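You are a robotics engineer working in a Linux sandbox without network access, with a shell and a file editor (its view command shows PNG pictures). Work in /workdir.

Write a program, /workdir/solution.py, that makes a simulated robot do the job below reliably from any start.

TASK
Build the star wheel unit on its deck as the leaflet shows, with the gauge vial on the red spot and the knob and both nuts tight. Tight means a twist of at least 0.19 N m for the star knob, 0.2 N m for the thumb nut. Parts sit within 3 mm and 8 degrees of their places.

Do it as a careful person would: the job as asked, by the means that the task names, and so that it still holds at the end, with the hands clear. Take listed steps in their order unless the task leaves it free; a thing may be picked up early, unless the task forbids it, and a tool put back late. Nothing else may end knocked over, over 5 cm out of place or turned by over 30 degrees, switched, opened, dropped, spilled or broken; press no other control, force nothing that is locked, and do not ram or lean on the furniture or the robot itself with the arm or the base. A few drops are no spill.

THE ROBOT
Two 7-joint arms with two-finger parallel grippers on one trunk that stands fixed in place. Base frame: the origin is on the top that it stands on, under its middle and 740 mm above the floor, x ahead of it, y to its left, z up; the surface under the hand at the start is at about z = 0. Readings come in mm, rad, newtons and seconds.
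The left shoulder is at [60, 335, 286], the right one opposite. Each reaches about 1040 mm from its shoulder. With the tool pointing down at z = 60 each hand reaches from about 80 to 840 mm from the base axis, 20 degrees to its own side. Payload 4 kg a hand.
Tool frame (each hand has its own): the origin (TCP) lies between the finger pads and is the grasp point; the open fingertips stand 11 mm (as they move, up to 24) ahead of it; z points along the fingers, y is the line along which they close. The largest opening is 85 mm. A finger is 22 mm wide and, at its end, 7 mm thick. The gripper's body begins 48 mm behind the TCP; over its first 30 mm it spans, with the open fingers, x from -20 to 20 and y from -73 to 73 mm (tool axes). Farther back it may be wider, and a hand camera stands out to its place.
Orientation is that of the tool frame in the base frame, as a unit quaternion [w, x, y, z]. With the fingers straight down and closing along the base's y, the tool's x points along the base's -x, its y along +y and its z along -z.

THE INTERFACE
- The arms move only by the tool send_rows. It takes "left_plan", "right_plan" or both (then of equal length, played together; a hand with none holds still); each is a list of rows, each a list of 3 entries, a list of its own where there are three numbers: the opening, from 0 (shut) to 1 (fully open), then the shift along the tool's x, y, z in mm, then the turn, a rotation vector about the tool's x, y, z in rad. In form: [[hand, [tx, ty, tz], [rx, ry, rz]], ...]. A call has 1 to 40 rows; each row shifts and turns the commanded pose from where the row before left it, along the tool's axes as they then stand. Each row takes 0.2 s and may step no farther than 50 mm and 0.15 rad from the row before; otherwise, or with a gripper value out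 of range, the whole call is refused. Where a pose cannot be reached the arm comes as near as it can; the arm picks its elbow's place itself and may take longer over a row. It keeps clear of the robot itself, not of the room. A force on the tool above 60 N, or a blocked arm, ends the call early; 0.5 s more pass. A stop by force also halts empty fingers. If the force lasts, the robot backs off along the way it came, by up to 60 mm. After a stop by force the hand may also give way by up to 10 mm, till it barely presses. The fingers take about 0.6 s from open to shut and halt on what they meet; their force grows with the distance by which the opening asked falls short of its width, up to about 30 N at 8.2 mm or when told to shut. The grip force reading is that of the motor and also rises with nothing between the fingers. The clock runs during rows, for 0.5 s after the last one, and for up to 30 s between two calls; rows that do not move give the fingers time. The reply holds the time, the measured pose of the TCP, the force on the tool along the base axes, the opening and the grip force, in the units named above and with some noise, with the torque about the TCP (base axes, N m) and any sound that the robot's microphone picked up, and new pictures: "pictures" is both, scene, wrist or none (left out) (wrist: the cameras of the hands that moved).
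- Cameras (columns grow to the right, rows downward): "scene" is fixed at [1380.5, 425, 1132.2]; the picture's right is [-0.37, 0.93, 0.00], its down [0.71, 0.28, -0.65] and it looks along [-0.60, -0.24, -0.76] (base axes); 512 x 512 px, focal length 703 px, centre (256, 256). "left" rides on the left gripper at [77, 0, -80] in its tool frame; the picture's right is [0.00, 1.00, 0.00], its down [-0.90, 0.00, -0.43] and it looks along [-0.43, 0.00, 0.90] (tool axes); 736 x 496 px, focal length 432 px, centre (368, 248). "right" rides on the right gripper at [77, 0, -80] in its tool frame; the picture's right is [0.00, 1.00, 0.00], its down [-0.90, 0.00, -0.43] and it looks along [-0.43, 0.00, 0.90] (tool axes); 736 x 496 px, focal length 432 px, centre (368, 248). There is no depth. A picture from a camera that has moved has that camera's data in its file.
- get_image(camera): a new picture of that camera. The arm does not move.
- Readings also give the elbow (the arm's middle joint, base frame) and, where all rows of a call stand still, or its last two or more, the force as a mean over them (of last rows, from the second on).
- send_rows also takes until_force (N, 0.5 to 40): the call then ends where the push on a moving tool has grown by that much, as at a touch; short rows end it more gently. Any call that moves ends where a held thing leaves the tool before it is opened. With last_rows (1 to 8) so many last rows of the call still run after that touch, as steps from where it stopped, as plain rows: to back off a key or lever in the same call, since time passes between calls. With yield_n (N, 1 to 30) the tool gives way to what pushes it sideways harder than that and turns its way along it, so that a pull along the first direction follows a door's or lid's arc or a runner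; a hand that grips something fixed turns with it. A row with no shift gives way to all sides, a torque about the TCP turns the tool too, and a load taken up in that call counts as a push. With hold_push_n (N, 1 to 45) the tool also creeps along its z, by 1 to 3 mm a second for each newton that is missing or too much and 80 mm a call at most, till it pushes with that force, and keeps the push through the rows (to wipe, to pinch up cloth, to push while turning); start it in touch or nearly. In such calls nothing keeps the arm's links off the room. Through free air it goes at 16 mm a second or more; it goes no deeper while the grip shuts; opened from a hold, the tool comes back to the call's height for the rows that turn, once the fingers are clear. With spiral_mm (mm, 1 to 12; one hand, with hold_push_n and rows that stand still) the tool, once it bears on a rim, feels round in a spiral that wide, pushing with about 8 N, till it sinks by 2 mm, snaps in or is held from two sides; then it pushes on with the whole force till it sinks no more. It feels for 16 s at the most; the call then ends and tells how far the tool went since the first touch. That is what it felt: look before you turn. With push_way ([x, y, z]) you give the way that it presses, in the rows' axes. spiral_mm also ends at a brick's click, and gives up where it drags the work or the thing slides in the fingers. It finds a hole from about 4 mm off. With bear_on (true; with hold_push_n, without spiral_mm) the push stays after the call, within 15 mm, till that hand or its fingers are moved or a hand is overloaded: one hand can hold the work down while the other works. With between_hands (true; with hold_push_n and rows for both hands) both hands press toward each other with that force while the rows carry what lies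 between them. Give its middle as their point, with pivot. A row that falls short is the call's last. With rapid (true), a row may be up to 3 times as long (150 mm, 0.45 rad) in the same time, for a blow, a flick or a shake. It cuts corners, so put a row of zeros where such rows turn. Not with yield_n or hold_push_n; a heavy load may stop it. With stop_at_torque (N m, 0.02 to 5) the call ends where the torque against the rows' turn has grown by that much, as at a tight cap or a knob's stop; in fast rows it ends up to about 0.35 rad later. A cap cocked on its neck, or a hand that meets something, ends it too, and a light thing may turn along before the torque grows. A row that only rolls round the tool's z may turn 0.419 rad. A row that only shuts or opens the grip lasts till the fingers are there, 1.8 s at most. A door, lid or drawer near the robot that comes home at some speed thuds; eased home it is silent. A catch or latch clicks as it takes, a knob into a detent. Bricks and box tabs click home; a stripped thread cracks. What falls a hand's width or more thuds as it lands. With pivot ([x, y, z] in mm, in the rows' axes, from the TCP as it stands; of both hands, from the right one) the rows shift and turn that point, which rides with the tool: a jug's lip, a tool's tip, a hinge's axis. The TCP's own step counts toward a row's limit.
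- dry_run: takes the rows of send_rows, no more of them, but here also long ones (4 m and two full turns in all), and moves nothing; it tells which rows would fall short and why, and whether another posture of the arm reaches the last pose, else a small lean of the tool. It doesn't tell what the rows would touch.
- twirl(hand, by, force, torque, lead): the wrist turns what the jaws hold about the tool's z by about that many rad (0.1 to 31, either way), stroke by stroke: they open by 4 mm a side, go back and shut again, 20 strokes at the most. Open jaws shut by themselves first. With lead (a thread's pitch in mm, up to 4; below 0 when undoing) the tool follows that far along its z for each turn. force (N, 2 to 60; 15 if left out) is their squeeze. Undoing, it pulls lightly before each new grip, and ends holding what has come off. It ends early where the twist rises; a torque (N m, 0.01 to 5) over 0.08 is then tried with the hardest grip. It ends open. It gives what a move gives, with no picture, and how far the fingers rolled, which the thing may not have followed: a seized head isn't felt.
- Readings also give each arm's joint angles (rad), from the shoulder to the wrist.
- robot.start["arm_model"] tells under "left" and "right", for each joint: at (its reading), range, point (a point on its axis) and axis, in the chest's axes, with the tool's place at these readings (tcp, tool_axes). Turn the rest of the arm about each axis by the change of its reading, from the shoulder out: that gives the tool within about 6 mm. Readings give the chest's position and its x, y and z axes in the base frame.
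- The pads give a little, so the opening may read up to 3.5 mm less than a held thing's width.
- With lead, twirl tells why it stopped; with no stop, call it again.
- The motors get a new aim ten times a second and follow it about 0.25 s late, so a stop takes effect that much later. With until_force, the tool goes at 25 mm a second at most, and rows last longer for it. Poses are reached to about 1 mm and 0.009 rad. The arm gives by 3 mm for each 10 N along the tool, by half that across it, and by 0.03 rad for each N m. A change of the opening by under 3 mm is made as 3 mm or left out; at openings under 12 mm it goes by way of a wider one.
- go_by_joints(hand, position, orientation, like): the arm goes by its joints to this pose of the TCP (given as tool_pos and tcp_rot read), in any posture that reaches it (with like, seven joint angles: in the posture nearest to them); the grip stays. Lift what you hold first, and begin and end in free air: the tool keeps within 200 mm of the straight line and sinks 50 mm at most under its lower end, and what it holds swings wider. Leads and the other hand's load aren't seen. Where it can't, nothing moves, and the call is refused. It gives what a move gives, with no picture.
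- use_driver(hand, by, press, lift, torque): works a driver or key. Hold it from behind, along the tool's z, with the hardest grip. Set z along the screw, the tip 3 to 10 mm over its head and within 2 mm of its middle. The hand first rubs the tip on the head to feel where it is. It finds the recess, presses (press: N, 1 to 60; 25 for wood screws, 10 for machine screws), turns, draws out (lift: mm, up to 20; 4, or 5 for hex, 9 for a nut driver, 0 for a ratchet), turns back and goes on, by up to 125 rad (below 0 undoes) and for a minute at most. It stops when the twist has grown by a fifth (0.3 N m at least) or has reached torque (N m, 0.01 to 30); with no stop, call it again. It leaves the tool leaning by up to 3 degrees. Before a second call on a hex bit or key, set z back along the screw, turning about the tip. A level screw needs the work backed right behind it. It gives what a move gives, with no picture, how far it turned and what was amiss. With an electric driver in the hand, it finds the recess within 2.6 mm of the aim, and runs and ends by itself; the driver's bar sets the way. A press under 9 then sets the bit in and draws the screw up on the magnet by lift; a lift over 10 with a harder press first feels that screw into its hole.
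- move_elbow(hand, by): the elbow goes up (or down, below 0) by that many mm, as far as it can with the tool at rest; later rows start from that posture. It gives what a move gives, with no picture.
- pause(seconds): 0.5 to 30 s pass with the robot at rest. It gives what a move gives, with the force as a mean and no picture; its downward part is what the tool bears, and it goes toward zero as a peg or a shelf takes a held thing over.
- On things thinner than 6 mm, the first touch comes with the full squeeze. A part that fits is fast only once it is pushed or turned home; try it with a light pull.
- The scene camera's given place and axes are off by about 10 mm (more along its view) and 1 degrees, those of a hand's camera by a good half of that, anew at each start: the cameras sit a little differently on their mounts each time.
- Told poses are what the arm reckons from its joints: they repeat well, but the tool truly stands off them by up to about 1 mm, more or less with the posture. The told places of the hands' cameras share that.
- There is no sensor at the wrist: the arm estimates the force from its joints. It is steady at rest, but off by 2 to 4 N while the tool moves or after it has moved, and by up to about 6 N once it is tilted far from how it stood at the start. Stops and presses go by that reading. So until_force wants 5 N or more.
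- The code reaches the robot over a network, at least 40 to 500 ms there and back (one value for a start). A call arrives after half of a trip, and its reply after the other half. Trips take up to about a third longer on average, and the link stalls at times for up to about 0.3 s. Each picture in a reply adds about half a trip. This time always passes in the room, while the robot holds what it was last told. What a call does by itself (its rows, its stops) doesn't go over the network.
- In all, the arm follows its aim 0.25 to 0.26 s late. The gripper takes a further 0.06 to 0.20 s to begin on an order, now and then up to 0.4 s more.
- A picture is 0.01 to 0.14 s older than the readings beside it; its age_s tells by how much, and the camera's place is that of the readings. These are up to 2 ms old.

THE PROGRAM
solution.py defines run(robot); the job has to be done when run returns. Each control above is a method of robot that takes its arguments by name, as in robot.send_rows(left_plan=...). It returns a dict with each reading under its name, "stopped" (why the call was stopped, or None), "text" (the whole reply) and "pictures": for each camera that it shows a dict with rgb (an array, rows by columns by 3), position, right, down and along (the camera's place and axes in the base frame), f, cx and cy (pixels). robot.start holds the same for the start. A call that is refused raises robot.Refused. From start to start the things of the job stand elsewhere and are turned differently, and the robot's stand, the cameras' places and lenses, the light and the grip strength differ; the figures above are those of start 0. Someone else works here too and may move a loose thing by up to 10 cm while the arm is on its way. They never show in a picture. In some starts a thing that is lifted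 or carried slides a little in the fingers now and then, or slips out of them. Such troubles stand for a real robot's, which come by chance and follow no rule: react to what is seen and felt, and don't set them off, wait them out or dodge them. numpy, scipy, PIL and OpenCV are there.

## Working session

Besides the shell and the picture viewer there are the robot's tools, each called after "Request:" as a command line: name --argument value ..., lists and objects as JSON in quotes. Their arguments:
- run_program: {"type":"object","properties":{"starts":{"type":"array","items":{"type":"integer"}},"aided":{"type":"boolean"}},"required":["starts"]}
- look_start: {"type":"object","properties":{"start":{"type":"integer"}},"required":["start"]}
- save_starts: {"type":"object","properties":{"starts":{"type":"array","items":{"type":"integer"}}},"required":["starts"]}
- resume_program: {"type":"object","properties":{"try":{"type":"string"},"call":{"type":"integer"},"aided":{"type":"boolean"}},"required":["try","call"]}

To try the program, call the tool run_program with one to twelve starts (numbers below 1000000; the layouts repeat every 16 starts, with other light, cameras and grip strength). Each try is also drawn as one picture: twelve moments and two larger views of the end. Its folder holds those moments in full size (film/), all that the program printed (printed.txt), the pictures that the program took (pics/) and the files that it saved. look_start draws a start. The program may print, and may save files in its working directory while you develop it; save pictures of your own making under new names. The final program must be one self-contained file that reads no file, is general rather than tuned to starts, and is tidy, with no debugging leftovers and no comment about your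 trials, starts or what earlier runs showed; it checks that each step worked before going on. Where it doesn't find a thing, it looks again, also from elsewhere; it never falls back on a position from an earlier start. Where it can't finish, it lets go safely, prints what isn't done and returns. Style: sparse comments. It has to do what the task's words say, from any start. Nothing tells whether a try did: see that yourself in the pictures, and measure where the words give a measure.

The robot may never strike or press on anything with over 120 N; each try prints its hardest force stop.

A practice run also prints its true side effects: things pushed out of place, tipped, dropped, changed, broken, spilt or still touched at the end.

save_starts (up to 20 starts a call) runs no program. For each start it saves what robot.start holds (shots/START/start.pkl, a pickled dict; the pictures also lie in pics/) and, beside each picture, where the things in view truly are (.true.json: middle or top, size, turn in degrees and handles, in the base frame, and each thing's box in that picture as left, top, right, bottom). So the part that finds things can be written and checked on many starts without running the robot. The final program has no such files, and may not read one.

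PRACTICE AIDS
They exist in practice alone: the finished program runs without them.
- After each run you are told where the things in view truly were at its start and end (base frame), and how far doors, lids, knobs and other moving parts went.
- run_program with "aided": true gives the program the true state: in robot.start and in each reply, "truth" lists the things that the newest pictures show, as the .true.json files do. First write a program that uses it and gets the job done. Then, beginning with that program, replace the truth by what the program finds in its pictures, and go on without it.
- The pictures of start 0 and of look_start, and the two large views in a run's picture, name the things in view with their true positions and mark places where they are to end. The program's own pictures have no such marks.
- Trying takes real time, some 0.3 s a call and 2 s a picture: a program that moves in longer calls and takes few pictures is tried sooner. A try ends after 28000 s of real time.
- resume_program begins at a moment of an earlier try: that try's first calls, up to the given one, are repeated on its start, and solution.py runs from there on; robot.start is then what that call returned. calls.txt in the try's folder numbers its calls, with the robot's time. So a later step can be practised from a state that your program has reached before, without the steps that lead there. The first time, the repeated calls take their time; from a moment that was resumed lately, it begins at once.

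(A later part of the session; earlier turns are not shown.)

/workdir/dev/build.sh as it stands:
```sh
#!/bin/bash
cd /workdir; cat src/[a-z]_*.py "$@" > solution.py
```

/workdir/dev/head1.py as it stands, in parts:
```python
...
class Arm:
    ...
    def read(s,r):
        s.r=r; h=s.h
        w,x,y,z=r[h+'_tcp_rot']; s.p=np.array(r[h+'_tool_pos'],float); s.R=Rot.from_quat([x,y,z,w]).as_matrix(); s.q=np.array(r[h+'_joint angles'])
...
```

```bash
cd /workdir; cat src/d_arm.py
```

```text
# ---------------------------------------------------------------- the arms

UPPER_ARM, FOREARM, WRIST_TO_TCP, LINK_RADIUS = 420.8, 314.4, 309.5, 52.0
ELBOW_SWING = 100.0     # for each rad that the wrist turns
FULL_OPENING = 85.0


def between(start, goal, step, turn=0.13):
    """Poses along the straight way from start (left out) to goal."""
    spin = Rotation.from_matrix(start[:3, :3].T @ goal[:3, :3]).as_rotvec()
    way = goal[:3, 3] - start[:3, 3]
    count = int(max(1, np.ceil(np.linalg.norm(way) / step), np.ceil(np.linalg.norm(spin) / turn)))
    return [frame(start[:3, 3] + way * k, start[:3, :3] @ Rotation.from_rotvec(spin * k).as_matrix())
            for k in np.arange(1, count + 1) / count]


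class Arm:
    def __init__(self, robot, side):
        self.robot, self.side = robot, side
        self.sign = 1 if side == "left" else -1
        self.shoulder = np.array(robot.start["chest position"]) + (*robot.start["arm_model"][side]["point"][0][:2], 0)
        self.parking = frame(self.shoulder + (470, 0, 165), aim(0, 0.3))
        self.grip = FULL_OPENING
        self.take(robot.start)
        self.goal = self.pose
        self.mount = inverse(self.pose) @ camera_pose(robot.start["pictures"][side])
        self.mounts = []
        self.fix = np.eye(4)
        self.deck = self.hold = None

    def take(self, reply):
        self.reply = reply
        w, x, y, z = reply[self.side + "_tcp_rot"]
        self.pose = frame(reply[self.side + "_tool_pos"], Rotation.from_quat([x, y, z, w]).as_matrix())
        self.opening = reply[self.side + "_opening"]
        self.force = np.array(reply.get(self.side + "_mean force", reply[self.side + "_ft_force"]))
        self.joints = np.array(reply[self.side + "_joint angles"])
        self.elbow = np.array(reply[self.side + "_elbow"])
        return reply

    def bearing(self, point):
        return np.arctan2(*(point[:2] - self.shoulder[:2])[::-1])

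    def posture(self, pose):
        """Joint angles with the elbow on top, how well they keep off their limits, the elbow and the wrist."""
        wrist = pose[:3, 3] - WRIST_TO_TCP * pose[:3, 2]
        way = wrist - self.shoulder
        length, bearing = np.linalg.norm(way), self.bearing(wrist)
        bend = np.arccos(np.clip((length ** 2 - UPPER_ARM ** 2 - FOREARM ** 2) / (2 * UPPER_ARM * FOREARM), -1, 1))
        lean = np.arccos(way[2] / length) - np.arctan2(FOREARM * np.sin(bend), UPPER_ARM + FOREARM * np.cos(bend))
        rest = (rot_z(bearing) @ rot_y(lean + bend)).T @ pose[:3, :3] @ rot_z(PI)
        swing, nod = np.arctan2(rest[1, 2], rest[0, 2]), np.arccos(np.clip(rest[2, 2], -1, 1))
        roll = np.arctan2(rest[2, 1], -rest[2, 0])
        joints = np.array([-bearing * self.sign, lean, 0, bend, swing * self.sign, nod, roll * self.sign])
        slack = min(lean - 0.02, (724 - length) / 100, 2.44 - bend, 2.0 - abs(swing), nod - 0.18, 1.95 - nod,
                    2.6 - abs(roll), 2.2 - abs(bearing))
        return joints, slack, self.shoulder + rot_z(bearing) @ rot_y(lean) @ UP * UPPER_ARM, wrist

    def link_spheres(self, pose):
        """Spheres round the links, wider at the elbow, which swings aside as the tool rolls."""
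        _, _, elbow, wrist = self.posture(pose)
        along = np.linspace(0, 1, 7)[:, None]
        centres = np.vstack([wrist + along[1:] * (elbow - wrist), elbow + along[1:-2] * (self.shoulder - elbow)])
        return np.c_[centres, LINK_RADIUS + 25 * np.r_[along[1:], 1 - along[1:-2]]]

    def elbow_astray(self):
        return np.linalg.norm(self.elbow - self.posture(self.pose)[2])

    def centre_elbow(self):
        for _ in range(3):
            if self.elbow_astray() > 25:
                self.take(self.robot.move_elbow(hand=self.side, by=150))

    def go_by_joints(self, pose):
        x, y, z, w = Rotation.from_matrix(pose[:3, :3]).as_quat()
        self.take(self.robot.go_by_joints(hand=self.side, position=pose[:3, 3].tolist(), orientation=[w, x, y, z],
                                          like=self.posture(pose)[0].tolist()))
        self.goal = self.pose

    def follow(self, poses, **options):
        """Sends the poses as rows, and tells whether they all ran."""
        for first in range(0, len(poses), 40):
            rows = []
            for pose in poses[first:first + 40]:
                step = inverse(self.goal) @ pose
                rows.append([float(np.clip(self.grip / FULL_OPENING, 0, 1)), step[:3, 3].tolist(),
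                             Rotation.from_matrix(step[:3, :3]).as_rotvec().tolist()])
                self.goal = pose
            reply = self.take(self.robot.send_rows(**{self.side + "_plan": rows}, **options))
            arrived = not reply["stopped"] and np.linalg.norm(self.pose[:3, 3] - self.goal[:3, 3]) < 4.5
            if not arrived:
                self.goal = self.pose
            if self.hold and self.opening < self.hold.kind.width - 6:
                part, self.hold = self.hold.part, None
                raise part.lose(self.pose[:3, 3], "slipped out of the fingers")
            if not arrived:
                return False
        return True

    def move(self, goal, step=25, **options):
        return self.follow(between(self.goal, goal, step), **options)

    def settle(self, goal, step=25):
        """Moves to goal and takes out what the arm falls short by."""
        arrived = self.move(goal, step)
        for _ in range(3):
            miss = inverse(self.pose) @ goal
            if np.linalg.norm(miss[:3, 3]) < 0.45 and Rotation.from_matrix(miss[:3, :3]).magnitude() < 0.006:
                break
            self.goal = self.pose
            arrived = self.move(goal)
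        return arrived

    def unroll(self):
        """Rolls the tool back to the middle of its range."""
        guess = -1.3 * self.sign * self.joints[6]
        turn = guess + wrap(-self.sign * self.posture(self.pose)[0][6] - guess)
        return self.follow([self.goal @ flat(yaw=turn * k) for k in np.linspace(0, 1, int(abs(turn) / 0.3) + 2)[1:]])

        self.grip = opening
        self.follow([self.goal])

    def twirl(self, by, force, torque, lead):
        """Turns what stands between the fingers, and tells whether the twist rose to that torque."""
        reply = self.take(self.robot.twirl(hand=self.side, by=by, force=force, torque=torque, lead=lead))
        self.goal, self.grip = self.pose, self.opening
        return "twist" in (reply["stopped"] or "")

    def shape(self):
        """Spheres round the hand and what it holds."""
        if self.hold:
            return np.vstack([hand_spheres(self.opening), load_spheres(self.hold.kind, self.hold.pose)])
        return np.vstack([hand_spheres(self.opening), hand_spheres(self.grip)])

    def look(self):
        picture = self.robot.get_image(camera=self.side)["pictures"][self.side]
        if len(self.mounts) < 16:
            self.mounts.append(inverse(self.pose) @ camera_pose(picture))
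            mounts = np.array(self.mounts)
            self.mount = frame(np.median(mounts[:, :3, 3], 0), Rotation.from_matrix(mounts[:, :3, :3]).mean().as_matrix())
        return View(picture, self.fix, self.mount, self.opening)


class Room:
    """What is known to stand around, and ways through it for one arm while the other is parked."""

    def __init__(self, arms):
        self.arms = arms
        self.deck = self.leaflet = self.ground = None
        self.parts = []

    def posts(self):
        """The shaft and the studs, as upright cylinders."""
        if self.deck is None:
            return []
        shaft = self.deck[:2, 3]
        return ([(*shaft, 11, 0, DECK_TOP + 66), (*shaft, 5, 0, DECK_TOP + SHAFT_TOP)] +
                [(*apply(self.deck, (*stud, 0))[:2], 5, 0, DECK_TOP + STUD_TOP) for stud in STUDS])

    def cylinders(self, leave_out, wary=False):
        rows = [(0, 0, 75, 0, 900), (-60, 0, 90, 0, 900)] + [(*arm.shoulder[:2], 52, 0, 240) for arm in self.arms]
        rows += self.posts()
        for part in self.parts:
            if part not in leave_out:
                rows += list(part.cylinders())
                if wary and part.kind is VIAL and not part.fitted:
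                    rows.append((*part.pose[:2, 3], 115, 0, VIAL.height))
        return np.array(rows, float)

    def blockers(self, part):
        """What may hide the part from a camera."""
        return self.cylinders([part])[4:] + (0, 0, -1, 1, -1)

    def part_on(self, seat):
        return next((part for part in self.parts if part.fitted and part.kind is seat.kind
                     and apart(part.pose, self.deck @ seat.pose) < 10), None)

    def over_deck(self, point):
        x, y, _ = apply(inverse(self.deck), point)
        return DECK_BOX[0] < x < DECK_BOX[1] and DECK_BOX[2] < y < DECK_BOX[3]

    def off_wall(self, points):
        """The least distance to the wall, which stands behind the leaflet and behind both shoulders."""
        if self.leaflet is None:
            return np.full(np.shape(points)[:-1], 1000.0)
        to_leaflet = inverse(self.leaflet)
        behind = max([LEAFLET_DEPTH + 30] + [100 - apply(to_leaflet, arm.shoulder)[0] for arm in self.arms])
        return apply(to_leaflet, points)[..., 0] + behind

    def gaps(self, spheres, arm, leave_out=(), wary=False):
        """For each sphere, the distance to the nearest thing above the bench."""
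        centres, radii = spheres[:, :3], spheres[:, 3]
        posts = self.cylinders(leave_out, wary)
        out = np.hypot(centres[:, :1] - posts[:, 0], centres[:, 1:2] - posts[:, 1]) - posts[:, 2]
        over = np.maximum(centres[:, 2:] - posts[:, 4], posts[:, 3] - centres[:, 2:])
        gaps = [(np.hypot(np.maximum(out, 0), np.maximum(over, 0)) + np.minimum(np.maximum(out, over), 0)).min(1)]
        if self.deck is not None:
            x, y, z = apply(inverse(self.deck), centres).T
            out = [np.maximum(DECK_BOX[0] - x, x - DECK_BOX[1]), np.abs(y) - DECK_BOX[3], z]
            gaps.append(np.linalg.norm(np.maximum(out, 0), axis=0))
        if self.leaflet is not None:
            x, y, z = apply(inverse(self.leaflet), centres).T
            face = (x * LEAFLET_TOP + z * LEAFLET_RUN) / np.hypot(LEAFLET_TOP, LEAFLET_RUN)
            out = [np.maximum(face, z - LEAFLET_TOP), np.abs(y) - LEAFLET_HALF]
            gaps += [np.linalg.norm(np.maximum(out, 0), axis=0) - 6, self.off_wall(centres)]
        for other in self.arms:
            if other is not arm:
                hand = hand_spheres(FULL_OPENING)[::3]
                body = np.vstack([np.c_[apply(other.parking, hand[:, :3]), hand[:, 3] + 25],
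                                  other.link_spheres(other.parking)])
                gaps.append((np.linalg.norm(centres[:, None] - body[:, :3], axis=2) - body[:, 3] - 20).min(1))
        return np.min(gaps, 0) - radii

    def clearance(self, arm, poses, shape, leave_out=(), wary=False, floor=False):
        """The least gap round the arm and its shape at these poses; far below 0 where one is out of reach."""
        spheres = []
        for pose in poses:
            if arm.posture(pose)[1] < 0:
                return -1000.0
            spheres += [np.c_[apply(pose, shape[:, :3]), shape[:, 3]], arm.link_spheres(pose)]
        spheres = np.vstack(spheres)
        gap = self.gaps(spheres, arm, leave_out, wary).min()
        return min(gap, (spheres[:, 2] - spheres[:, 3]).min() - 30) if floor else gap

    def route(self, arm, start, goal, shape, leave_out=()):
        """Legs of a clear way from start to goal: up, round the shoulder, and down. None if there is none."""
        def cylindrical(pose):
            heading, tilt = heading_and_tilt(pose)
            bearing = arm.bearing(pose[:3, 3])
            return np.array([bearing, np.hypot(*(pose[:2, 3] - arm.shoulder[:2])), pose[2, 3], wrap(heading - bearing), tilt])

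        def cartesian(bearing, radius, z, turn, tilt):
            return frame((*(arm.shoulder[:2] + polar(radius, bearing)), z), aim(bearing + turn, tilt))

        def swing(a, b, bow):
            one, two = cylindrical(a), cylindrical(b)
            spans = np.abs(two - one) * (max(one[1], two[1]), 1, 1, 200, 200)
            count = int(np.hypot(np.linalg.norm(spans), 2 * bow) / 28) + 1
            return [cartesian(*(one + k * (two - one) + (0, bow * np.sin(PI * k), 0, 0, 0)))
                    for k in np.arange(1, count) / count] + [b]

        ends = min(4, *(self.clearance(arm, [pose], shape, leave_out) - 1 for pose in (start, goal)))
        best, best_gap = None, 1.5
        for wary in (True, False):
            for bow in (0, -70, 70, -150):
                for height in (0, *range(60, 200, 15), *range(200, 460, 40)):
                    if 0 < height <= min(start[2, 3], goal[2, 3]):
                        continue
                    a, b = (shifted(pose, UP * max(0, height - pose[2, 3])) for pose in (start, goal))
                    legs = [between(start, a, 30), swing(a, b, bow), between(b, goal, 25)]
                    gap = self.clearance(arm, legs[1], shape, leave_out, wary, floor=True)
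                    if gap > best_gap and self.clearance(arm, legs[0] + legs[2], shape, leave_out) >= ends:
                        best, best_gap = legs, gap + 0.5
                        if gap >= 14:
                            return legs
        return best

    def viewpoint(self, arm, target, distance, turns=(0, 0.5, -0.5, 1, -1, 1.6, -1.6), tilts=(0.45, 0.25, 0.65, 0, 0.85, -0.2)):
        """A clear pose of the tool from which its camera looks at target; None if there is none."""
        shape = hand_spheres(FULL_OPENING)
        for tilt in tilts:
            for turn in turns:
                axes = frame(rotation=aim(arm.bearing(target) + turn, tilt))
                camera = axes @ arm.mount
                pose = shifted(axes, target - distance * camera[:3, 2] - camera[:3, 3])
                if self.clearance(arm, [pose], shape, floor=True) > 20:
                    return pose
        return None


# ---------------------------------------------------------------- grasps

TILTS = (0, 0.26, -0.26, 0.5, -0.5, 0.7, 0.85, 0.97, 1.08)
SIDES = {GUIDE: (PI / 2, PI), KNOB: (0, PI / 7)}        # first heading that suits the outline, and the step to the next
KEYED = {GUIDE: 2 * PI, WHITE: PI / 2, BLUE: PI / 2}    # turn between the ways in which the part fits
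LIFT = 40.0


def grasp_pose(kind, point, heading, tilt):
    """The tool's pose for holding a part whose grip point stands at point."""
    axes = aim(heading, tilt)
    side = 1 if tilt >= 0 else -1
    corner = axes @ (-11 * side, 0, tip_ahead(kind.width))
    inward = rot_z(heading)[:, 0] * side * 11 * max(0, 1 - abs(tilt) / 0.6)
    return frame(point + UP * kind.grip_z - inward - corner, axes)


def load_spheres(kind, held):
    """Points over the underside and round the top of a part in the hand, as spheres."""
    points = []
    for x, y, radius, bottom, top in kind.solids:
        for r in np.arange(radius, 0, -14):
            rim = arc(r, count=max(4, int(r / 2.5)), centre=(x, y))[:, :2]
            points += [np.c_[rim, np.full(len(rim), z)] for z in ((bottom, top) if r == radius else (bottom,))]
    points = apply(held, np.vstack(points))
    return np.c_[points, np.zeros(len(points))]


@dataclass(eq=False)
class Seat:
    """A place for a part, in the deck's frame, and the height from which it is lowered there."""
    kind: Kind
    pose: np.ndarray
    entry: float
    on_bench: bool = False

    @property
    def rise(self):
        return self.entry - self.pose[2, 3]


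def seats_in_order():
    def on_shaft(kind, z):
        return [Seat(kind, flat(z=z), SHAFT_TOP)]

    def on_studs(kind, z):
        return [Seat(kind, flat(*stud, z), STUD_TOP) for stud in STUDS]

    return [on_shaft(COLLAR, 0), on_shaft(WHITE, 10), on_shaft(SPACER, 32), on_shaft(BLUE, 46), on_studs(SLEEVE, 0),
            [Seat(GUIDE, flat(z=22), STUD_TOP)], on_studs(NUT, 34), [Seat(VIAL, flat(*SPOT), 56)],
            on_shaft(DISC, 68), on_shaft(KNOB, 78)]


@dataclass
class Plan:
    arm: Arm
    part: Part
    seat: Seat
    heading: float
    tilt: float
    spare: float            # by how much the opening exceeds the part's width
    cost: float = 0
    target: np.ndarray = None

    def grasp(self):
        """The tool's pose on the part as it now stands."""
        kind, heading = self.part.kind, self.heading
        if kind in SIDES:
            first, step = SIDES[kind]
            heading += wrap(yaw_of(self.part.pose) + first - heading, step)
        return grasp_pose(kind, self.part.grip_point, heading, self.tilt)

    def hover(self):
        return shifted(self.grasp(), UP * (self.part.kind.height - self.part.kind.grip_z + 22))


class Planner:
    """Chooses the hand and the grasp that take a part to a place."""

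    def __init__(self, room):
        self.room = room

    def strain(self, arm, poses, opening, part, least, ample):
        """How unwelcome these poses are, by their gaps and joint limits; infinite if they won't do."""
        slack = min(arm.posture(pose)[1] for pose in poses)
        shape = hand_spheres(opening)
        low = apply(poses[0], shape[:, :3])[:, 2] - shape[:, 3]
        if slack < 0 or low[shape[:, 3] > 8].min() < 9 + least:
            return np.inf
        gap = self.room.clearance(arm, poses, shape, [part])
        if gap < least:
            return np.inf
        joints, _, elbow, _ = arm.posture(poses[0])
        cramped = max(0, 1 - self.room.off_wall(elbow) / 400)
        return 2 * max(0, 1 - gap / ample) + 3 * max(0, 0.25 - slack) + 0.1 * joints[6] ** 2 + 2 * cramped

    def pick_strain(self, plan, least=1.0):
        poses = [plan.grasp(), plan.hover(), shifted(plan.grasp(), UP * LIFT)]
        strain = self.strain(plan.arm, poses, plan.part.kind.width + plan.spare, plan.part, least, 14)
        return strain + max(1.6 * plan.tilt, -3.5 * plan.tilt)

    def place_strain(self, arm, part, held, seat, target, least):
        release = target @ inverse(held)
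        poses = [shifted(release, UP * z) for z in (3, 3 + seat.rise / 2, seat.rise + 12)]
        if seat.on_bench:
            load = load_spheres(part.kind, target)
            if self.room.gaps(load, arm, [part]).min() < 22:
                return np.inf
        elif part.kind.pitch:
            if self.room.off_wall(arm.posture(release)[2]) < LINK_RADIUS + 2.2 * ELBOW_SWING:
                return np.inf
            poses += [poses[0] @ flat(yaw=turn) for turn in (-0.8, 0.8)]
        return self.strain(arm, poses, part.kind.width + 7, part, least, 14 if seat.on_bench else 5)

    def placing(self, arm, part, held, seat, least=1.0):
        """The least strain of letting go of a part so held at its seat, and the part's pose there."""
        home = arm.deck @ seat.pose
        if part.kind in KEYED and not seat.on_bench:
            targets = [home @ flat(yaw=turn) for turn in np.arange(0, 6, KEYED[part.kind])]
        else:
            turned = heading_and_tilt(inverse(held))[0]
            targets = [home @ flat(yaw=k * PI / 12 - turned) @ flat(-part.kind.grip_x) for k in range(24)]
        return min(((self.place_strain(arm, part, held, seat, target, least), target) for target in targets),
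                   key=lambda item: item[0])

    def grasps(self, arm, part, seat, spare):
        kind = part.kind
        tilts = (0,) if kind.pitch and not seat.on_bench else TILTS[:3] if kind is GUIDE else TILTS
        first, step = SIDES.get(kind, (arm.bearing(part.grip_point) - yaw_of(part.pose), PI / 12))
        plans = [Plan(arm, part, seat, yaw_of(part.pose) + first + turn, tilt, spare)
                 for tilt in tilts for turn in np.arange(0, 6.2, step)]
        for plan in plans:
            plan.cost = self.pick_strain(plan)
        return [plan for plan in plans if np.isfinite(plan.cost)]

    def direct(self, part, seat, spare=16):
        """The best plan that takes the part straight to the seat, or None."""
        best, known = None, {}
        for plan in sorted((plan for arm in self.room.arms for plan in self.grasps(arm, part, seat, spare)),
                           key=lambda plan: plan.cost):
            if best and plan.cost >= best.cost:
                break
            held = inverse(plan.grasp()) @ part.pose
            key = plan.arm, plan.tilt, plan.heading if part.kind.period else 0
            if key not in known:
                known[key] = self.placing(plan.arm, part, held, seat)
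            strain, plan.target = known[key]
            plan.cost += strain
            if plan.cost < (best.cost if best else np.inf):
                best = plan
        return best

    def free_seats(self, kind):
        """Places on the bench within the ground that the parts took up, the freest and nearest to the deck first."""
        room = self.room
        places = np.mgrid[-300:301:40, -440:441:40].reshape(2, -1).T.astype(float)
        points = apply(room.deck, np.c_[places, np.full(len(places), -DECK_TOP)])
        inside = np.array([cv2.pointPolygonTest(room.ground, point[:2], True) > 0 for point in points])
        gaps = room.gaps(np.c_[points, np.full(len(points), kind.solids[0][2])], None)
        merit = np.minimum(gaps, 70) - 0.1 * np.hypot(*places.T)
        return [Seat(kind, flat(*places[i], -DECK_TOP), 15 - DECK_TOP, on_bench=True)
                for i in np.argsort(-merit) if inside[i] and gaps[i] > 25]

    def relay(self, part, seat, spare):
        """A plan that puts the part down where a hand can take it on to its seat, or None."""
        for stop in self.free_seats(part.kind)[:12]:
            plan = self.direct(part, stop, spare)
            if plan and self.direct(Part(part.kind, plan.target), seat):
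                return plan
        return None

    def choose(self, seats):
        """The plan for the first of these seats, with the part that suits it best."""
        parts = [part for part in self.room.parts if part.kind is seats[0].kind and not part.fitted]
        options = [[(part, self.direct(part, seat)) for part, seat in zip(order, seats)] for order in permutations(parts)]
        part, plan = min(options, key=lambda option: sum(plan.cost if plan else 20 for _, plan in option))[0]
        seat = seats[0]
        plan = plan or self.direct(part, seat, 8) or self.relay(part, seat, 16) or self.relay(part, seat, 8)
        if plan is None:
            raise Trouble("no hand can take the %s to its place" % part.kind.name)
        return plan
```

```bash
cd /workdir; cat src/e_job.py
```

```text
# ---------------------------------------------------------------- the job

# Turn and tilt of the hand, the camera's distance, and how far to the left of the deck's middle it looks.
CALIBRATION_VIEWS = ((0, 0.45, 340, 0), (-0.7, 0.6, 270, 70), (-1.4, 0, 245, -60), (0, 0, 250, 80), (0, 0, 250, -80),
                     (1.4, 0, 245, 60), (0.7, 0.6, 270, -70))
# Places to look at, in the deck's frame: a first round, and a second for what is missing or in doubt.
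SURVEYS = (((130, 330), (-130, 330), (20, 40), (190, -40), (130, -280), (-90, -280)),
           ((-220, -300), (0, -400), (220, -380), (230, -150), (230, 170), (220, 400), (0, 300), (-220, 220), (-170, 0)))
# Shifts and turns by which a part feels for its way in.
FEELING = [(0, 0, 0)] + [(*polar(radius, angle), turn) for radius, turn, first in ((1.0, 0, 0), (1.8, 0.02, 0.8), (2.6, -0.02, 0))
                         for angle in first + np.array([0, 1, 0.5, 1.5]) * PI]
RUN_DOWN_TORQUE, FINAL_TORQUE, PROOF_TORQUE = 0.28, 0.5, 0.24


class Job:
    def __init__(self, robot):
        self.robot = robot
        self.arms = [Arm(robot, "left"), Arm(robot, "right")]
        self.room = Room(self.arms)
        self.planner = Planner(self.room)
        self.active = None
        self.tight = {}

    # ------------------------------------------------ getting about

    def travel(self, arm, goal):
        held = [arm.hold.part] if arm.hold else []
        for _ in range(3):
            legs = self.room.route(arm, arm.goal, goal, arm.shape(), held)
            if legs is None:
                arm.move(shifted(arm.goal, UP * np.clip(300 - arm.goal[2, 3], 0, 50)), 10, until_force=10)
                continue
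            poses = []
            for leg in legs:
                if not np.allclose(leg[-1], poses[-1] if poses else arm.goal):
                    poses += leg + leg[-1:]
            if self.sweep(arm, poses or [goal]):
                return
            arm.centre_elbow()
        raise Trouble("the %s hand found no clear way" % arm.side)

    def sweep(self, arm, poses):
        """Follows the poses in stretches short enough to keep the swinging elbow off the wall."""
        while poses:
            postures = [arm.posture(pose) for pose in [arm.pose] + poses]
            gaps = self.room.off_wall(np.array([posture[2] for posture in postures])) - LINK_RADIUS
            astray = gaps[0] + LINK_RADIUS - self.room.off_wall(arm.elbow)
            if arm.elbow_astray() > 110 or astray > 0.3 * gaps.min():
                arm.centre_elbow()
                astray = gaps[0] + LINK_RADIUS - self.room.off_wall(arm.elbow)
            wrist = np.array([posture[0][[0, 4, 6]] for posture in postures])
            swings = ELBOW_SWING * np.abs(wrist - wrist[0]).sum(1)
            count = max(2, np.cumprod(gaps - astray - swings > 10)[1:].sum())
            if not arm.follow(poses[:count]):
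                return False
            poses = poses[count:]
        return True

    def use(self, arm):
        """Parks the other hand."""
        if self.active not in (None, arm):
            self.park(self.active)
        self.active = arm

    def park(self, arm):
        self.travel(arm, arm.parking)
        arm.centre_elbow()

    def unfold(self):
        for arm in self.arms:
            arm.move(shifted(arm.goal, UP * max(0, 380 - arm.goal[2, 3])))
            arm.go_by_joints(arm.parking)

    def look_at(self, target, distance, arms=None, **choice):
        for arm in arms or sorted(self.arms, key=lambda arm: np.linalg.norm(target - arm.shoulder) - 120 * (arm is self.active)):
            pose = self.room.viewpoint(arm, target, distance, **choice)
            if pose is not None:
                self.use(arm)
                arm.grip = FULL_OPENING
                try:
                    self.travel(arm, pose)
                except Trouble:
                    continue
                return arm.look()
        return None

    # ------------------------------------------------ finding the way round the bench

    def find_bench(self):
        views = [View(self.robot.start["pictures"]["scene"])]
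        self.unfold()
        views += [arm.look() for arm in self.arms]
        views.append(View(self.robot.get_image(camera="scene")["pictures"]["scene"]))
        deck, score = max((find_deck(view) for view in views), key=lambda found: found[1])
        for arm in self.arms:
            if score < 0.55:
                arm.move(frame(arm.shoulder + (380, -180 * arm.sign, 70), aim(-0.4 * arm.sign, 0.4)), 40)
                views.append(arm.look())
                deck, score = find_deck(views[-1])
                arm.move(arm.parking, 40)
        if score < 0.55:
            raise Trouble("the deck was not found")
        self.room.deck = deck
        self.room.leaflet, score = find_leaflet(views, deck)
        if score < 0.4:
            raise Trouble("the leaflet was not found")

    def calibrate(self, arm):
        views, sightings = [], []
        for lift in (0, 50):
            for turn, tilt, distance, aside in CALIBRATION_VIEWS:
                middle = apply(self.room.deck, (25, 0, 0))
                target = middle + rot_z(arm.bearing(middle) + turn)[:, 1] * aside
                view = self.look_at(target, distance + lift, [arm], turns=(turn, 0.7 * turn), tilts=(tilt, tilt + 0.2, tilt - 0.2))
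                if view is not None:
                    views.append(view)
                    deck, score = find_deck(view, self.room.deck)
                    if score > 0.35:
                        sightings.append((view, deck))
                        if arm is self.arms[0] and len(sightings) == 1:
                            self.room.deck = deck
            if len(sightings) >= 4:
                fix, deck, agreement = calibrate(views, sightings)
                if agreement > 0.55:
                    arm.fix, arm.deck = fix, deck
                    self.room.deck = deck
                    return
        raise Trouble("the %s camera could not be set against the deck" % arm.side)

    # ------------------------------------------------ finding the parts

    def mask(self, view, leave_out=(), deck=True):
        """Hides what is known to be something else."""
        room = self.room
        view.unmask()
        if deck:
            view.hide(apply(room.deck, [(x, y, z) for x in DECK_BOX[:2] for y in DECK_BOX[2:] for z in (0, -DECK_TOP)]))
        view.hide(apply(room.leaflet, [(x, y, z) for x, z in ((0, 0), (-LEAFLET_RUN, LEAFLET_TOP), (-LEAFLET_DEPTH, 0))
                                       for y in (-LEAFLET_HALF, LEAFLET_HALF)]))
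        hide_cylinders(view, room.posts())
        for part in room.parts:
            if part not in leave_out and not part.lost:
                hide_cylinders(view, part.cylinders())
        return view

    def survey(self, places):
        views = [self.look_at(apply(self.room.deck, (*place, -DECK_TOP)), 450) for place in places]
        return [view for view in views if view is not None]

    def take_stock(self):
        room, views = self.room, []
        for places, leniency in zip(SURVEYS, (0, 0.12)):
            views += self.survey(places)
            leaflet, score = find_leaflet(views, room.deck)
            if score > 0.3:
                room.leaflet = leaflet
            for kind, count in STOCK.items():
                count -= sum(part.kind is kind for part in room.parts)
                if count:
                    found = find_parts([self.mask(view) for view in views], kind, apply(room.deck, (0, 0, -DECK_TOP)), 540)
                    room.parts += [part for part in found[:count] if part.score > kind.sure - leniency]
            if len(room.parts) == sum(STOCK.values()):
                break
        missing = [kind.name for kind, count in STOCK.items() if sum(part.kind is kind for part in room.parts) < count]
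        if missing:
            raise Trouble("not found: " + ", ".join(missing))
        room.ground = cv2.convexHull(np.array([part.grip_point[:2] for part in room.parts], np.float32))

    def seek(self, part):
        """Finds a part again that was moved or has slipped: close by first, then all over the bench."""
        kind, near, views = part.kind, part.grip_point, []

        def spot(centre, half, leniency):
            found = find_parts([self.mask(view) for view in views], kind, centre, half)[:1]
            on_deck = find_parts([self.mask(view, deck=False) for view in views], kind, centre + DECK_TOP * UP, half)
            found += [other for other in on_deck if self.room.over_deck(other.grip_point)][:1]
            best = max(found, key=lambda other: other.score, default=None)
            if best and best.score > kind.sure - leniency:
                part.pose, part.lost = best.pose, False
            return not part.lost

        for turn, leniency in ((0, -0.05), (1.0, 0), (-1.0, 0.05)):
            view = self.look_at(near, 320, turns=(turn, 0.6 * turn, turn + 0.5, turn - 0.5))
            views += [view] if view else []
            if views and spot(near, 150, leniency):
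                return
        for places, leniency in zip(SURVEYS, (0, 0.12)):
            views += self.survey(places)
            if spot(apply(self.room.deck, (0, 0, -DECK_TOP)), 540, leniency):
                return
        raise Trouble("the %s was not found again" % kind.name)

    # ------------------------------------------------ picking and placing

    def close_look(self, arm, part):
        """Measures the part from just above it, and gives how far it stands from where it was thought to be."""
        before = part.grip_point
        found = find_parts([self.mask(arm.look(), [part], deck=False)], part.kind, before, 40, 0.3, [part.pose])
        found = [other for other in found
                 if other.score > part.kind.sure - (0.3 if np.linalg.norm(other.grip_point - before) < 7 else 0.1)]
        if not found:
            raise part.lose(before, "is not where it was")
        part.pose = found[0].pose
        return np.linalg.norm(part.grip_point - before)

    def fetch(self, plan):
        arm, part, kind = plan.arm, plan.part, plan.part.kind
        self.use(arm)
        arm.grip = kind.width + plan.spare
        self.travel(arm, plan.hover())
        for looks in range(5):
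            moved = self.close_look(arm, part)
            if moved > 10 or not np.isfinite(self.planner.pick_strain(plan, least=-1)):
                raise Trouble("the %s has been moved" % kind.name)
            arm.settle(plan.hover())
            if looks and moved < 1.5:
                break
        grasp = plan.grasp()
        arm.move(grasp, 5, until_force=8)
        if arm.pose[2, 3] < grasp[2, 3] + 2:
            arm.settle(grasp)
            arm.set_grip(0)
            if abs(arm.opening - kind.width) < 3.5:
                arm.hold = Hold(arm.look(), part)
                arm.move(shifted(arm.goal, UP * LIFT), 12)
                return
        arm.set_grip(kind.width + plan.spare)
        arm.move(shifted(arm.goal, UP * LIFT), 10)
        raise part.lose(part.grip_point, "was missed")

    def check_hold(self, arm, seat, target):
        """Looks how the part lies in the fingers, and whether it can still go to its seat like that."""
        hold = arm.hold
        if hold.update(arm.look(), self.room.blockers(hold.part)) < 0.35 and not seat.on_bench:
            raise Trouble("the %s can't be made out in the fingers" % hold.kind.name)
        release = target @ inverse(hold.pose)
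        if hold.kind.pitch and not seat.on_bench and (apart(release, target) > 1.8 or PI - lean_of(release) > 0.05):
            raise Trouble("the %s is off the wrist's axis" % hold.kind.name)
        if not np.isfinite(self.planner.place_strain(arm, hold.part, hold.pose, seat, target, -2)):
            raise Trouble("the %s has slid in the fingers" % hold.kind.name)

    def lower(self, arm, seat, target):
        """Lowers the held part till it rests on its seat, or on the start of its thread."""
        hold, height = arm.hold, seat.rise + 4
        allowed = seat.rise + 2 if hold.kind.pitch and not seat.on_bench else 5

        def above(pose, z):
            return shifted(pose, UP * z) @ inverse(hold.pose)

        self.check_hold(arm, seat, target)
        if hold.kind is VIAL and not seat.on_bench:
            # It passes the upper wheel farther out and enters that pocket from the side.
            outside = shifted(target, 10 * arm.deck[:3, 0])
            arm.settle(above(outside, height))
            if arm.move(above(outside, 40), 4, until_force=8):
                height = 40
                arm.move(above(target, height), 2, until_force=8)
        for x, y, turn in FEELING:
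            aimed = target @ flat(x, y, 0, turn * (hold.kind in (WHITE, BLUE)))
            arm.settle(above(aimed, height))
            for _ in range(2):
                arm.move(above(aimed, -2.5), 4, until_force=8)
                reached = arm.pose @ hold.pose
                if reached[2, 3] - target[2, 3] < allowed:
                    return
                aimed = shifted(aimed, (reached - aimed)[:3, 3] * (1, 1, 0))
            if seat.on_bench:
                break
            height = min(reached[2, 3] - target[2, 3], seat.rise) + 4
            arm.move(shifted(arm.goal, UP * 4), 4)
            self.check_hold(arm, seat, target)
        arm.move(shifted(arm.goal, UP * max(0, seat.rise + 14 - height)), 4, until_force=12)
        raise Trouble("the %s did not go down to its place" % hold.kind.name)

    def place(self, arm, seat):
        part, kind = arm.hold.part, arm.hold.kind
        strain, target = self.planner.placing(arm, part, arm.hold.pose, seat, least=-1)
        if not np.isfinite(strain):
            raise Trouble("the %s is held the wrong way for its place" % kind.name)
        if kind is VIAL and not seat.on_bench:
            target[:2, 3] = self.pocket(arm)
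        self.travel(arm, shifted(target, UP * (seat.rise + 10)) @ inverse(arm.hold.pose))
        self.lower(arm, seat, target)
        arm.move(arm.pose)
        arm.hold = None
        part.pose, part.fitted = target, not seat.on_bench
        if kind.pitch and part.fitted:
            self.screw_down(arm, part)
        arm.set_grip(max(arm.grip, kind.width + 7))
        arm.move(shifted(arm.goal, UP * (seat.rise + 25)), 10)
        if part.fitted:
            self.confirm(arm, part)

    def pocket(self, arm):
        """The middle of the lower wheel's pocket over the red spot."""
        wheel = next(part for part in self.room.parts if part.kind is WHITE)
        turn = np.clip(wrap(yaw_of(wheel.pose) - yaw_of(arm.deck), WHITE.period), -0.025, 0.025)
        return apply(arm.deck @ flat(yaw=turn), (SPOT[0] - 0.3, 0, 0))[:2]

    def confirm(self, arm, part):
        """Makes sure by a picture that the part stayed on its seat."""
        view = arm.look()
        for turn in (0.8, -0.8, None):
            if view is not None:
                pose, share = fit_part([view], part.kind, part.pose, ON_SEAT, blockers=self.room.blockers(part))
                if share > 0.45 and abs(pose[2, 3] - part.pose[2, 3]) < 7:
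                    part.pose = part.pose @ flat(yaw=yaw_of(inverse(part.pose) @ pose))
                    return
            if turn is not None:
                view = self.look_at(part.grip_point + UP * part.kind.height, 200, turns=(turn, 0.5 * turn), tilts=(0.65, 0.45))
        raise part.lose(part.grip_point, "is not on its seat")

    def put_aside(self, arm):
        """Sets down what the hand holds on a free part of the bench."""
        hold = arm.hold
        for seat in self.planner.free_seats(hold.kind)[:25]:
            if np.isfinite(self.planner.placing(arm, hold.part, hold.pose, seat)[0]):
                return self.place(arm, seat)
        raise Trouble("there is no room to put the %s down" % hold.kind.name)

    # ------------------------------------------------ threads

    def height_over_seat(self, arm, part):
        """Measures how far a nut or the knob between the open fingers has still to go down."""
        view, kind = arm.look(), part.kind
        turns = np.linspace(0, kind.period, 12 if kind.period else 1, endpoint=False)
        poses = np.array([part.pose @ flat(0, 0, z, turn) for z in np.arange(-2, 15, 0.5) for turn in turns])
        start = poses[edge_agreement(view, poses, level_edges(kind.layers[0][0], kind.height), 2).argmax()]
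        pose, share = fit_part([view], kind, start, ON_SEAT, blockers=self.room.blockers(part))
        if share < 0.45:
            arm.move(shifted(arm.goal, UP * LIFT), 10)
            raise part.lose(part.grip_point, "is not on its thread")
        part.pose = part.pose @ flat(yaw=yaw_of(inverse(part.pose) @ pose))
        return pose[2, 3] - part.pose[2, 3]

    def twirl(self, arm, part, by, force, torque):
        """Turns a nut or the knob; tells whether the twist stopped it, and how high it then stands."""
        stopped = arm.twirl(by, force, torque, np.copysign(part.kind.pitch, by))
        arm.set_grip(part.kind.width + 12)
        arm.unroll()
        height = self.height_over_seat(arm, part)
        heading = heading_and_tilt(arm.pose)[0]
        arm.settle(grasp_pose(part.kind, part.grip_point + UP * (max(height, 0) + 0.5), heading, 0))
        return stopped, height

    def screw_down(self, arm, part):
        """Runs a nut or the knob down its thread and tightens it."""
        _, height = self.twirl(arm, part, 7, 20, RUN_DOWN_TORQUE)
        for _ in range(8):
            before = height
            stopped, height = self.twirl(arm, part, 31, 20, RUN_DOWN_TORQUE)
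            if stopped or before - height < 1.5:
                if height < 2.5:
                    return self.tighten(arm, part)
                # It has not caught the thread well: back a little, press it on, and try again.
                self.twirl(arm, part, -3, 20, FINAL_TORQUE)
                arm.set_grip(0)
                arm.move(shifted(arm.goal, -3 * UP), 1, until_force=8)
        raise Trouble("the %s did not run down its thread" % part.kind.name)

    def tighten(self, arm, part):
        for _ in range(4):
            self.twirl(arm, part, 6, 60, FINAL_TORQUE)
            stopped, height = self.twirl(arm, part, 1.5, 20, PROOF_TORQUE)
            if stopped and height < 2.5:
                self.tight[part] = arm, arm.goal
                return
        raise Trouble("the %s did not get tight" % part.kind.name)

    def retighten(self, part):
        arm, grasp = self.tight[part]
        self.use(arm)
        arm.grip = part.kind.width + 12
        self.travel(arm, shifted(grasp, UP * 35))
        arm.settle(shifted(grasp, UP * 35))
        if not arm.move(grasp, 5, until_force=8):
            raise Trouble("the fingers did not get round the %s" % part.kind.name)
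        self.tighten(arm, part)
        arm.move(shifted(arm.goal, UP * 35), 10)

    # ------------------------------------------------ the whole

    def recover(self):
        if self.active and self.active.hold:
            self.put_aside(self.active)
        for part in self.room.parts:
            if part.lost:
                self.seek(part)

    def fill(self, seats):
        """Puts a part on the first of these seats, trying anew after a trouble."""
        trouble = None
        for _ in range(10):
            try:
                self.recover()
                plan = self.planner.choose(seats)
                self.fetch(plan)
                self.place(plan.arm, plan.seat)
                if plan.part.fitted:
                    return plan.part
            except Trouble as error:
                trouble = error
                if self.room.part_on(seats[0]):
                    break
                print("Trying again:", error)
        raise trouble

    def build(self):
        self.find_bench()
        for arm in self.arms:
            self.calibrate(arm)
        self.take_stock()
        for seats in seats_in_order():
            parts = [self.fill(seats[i:]) for i in range(len(seats))]
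            # The second nut may have eased the first.
            if parts[0].kind is NUT:
                self.retighten(parts[0])
        self.use(None)


def run(robot):
    job = Job(robot)
    job.build()
```

```bash
cd /workdir; dev/build.sh dev/x_log.py; python -c "import ast;ast.parse(open('solution.py').read())"
```

```text
(no output)
```

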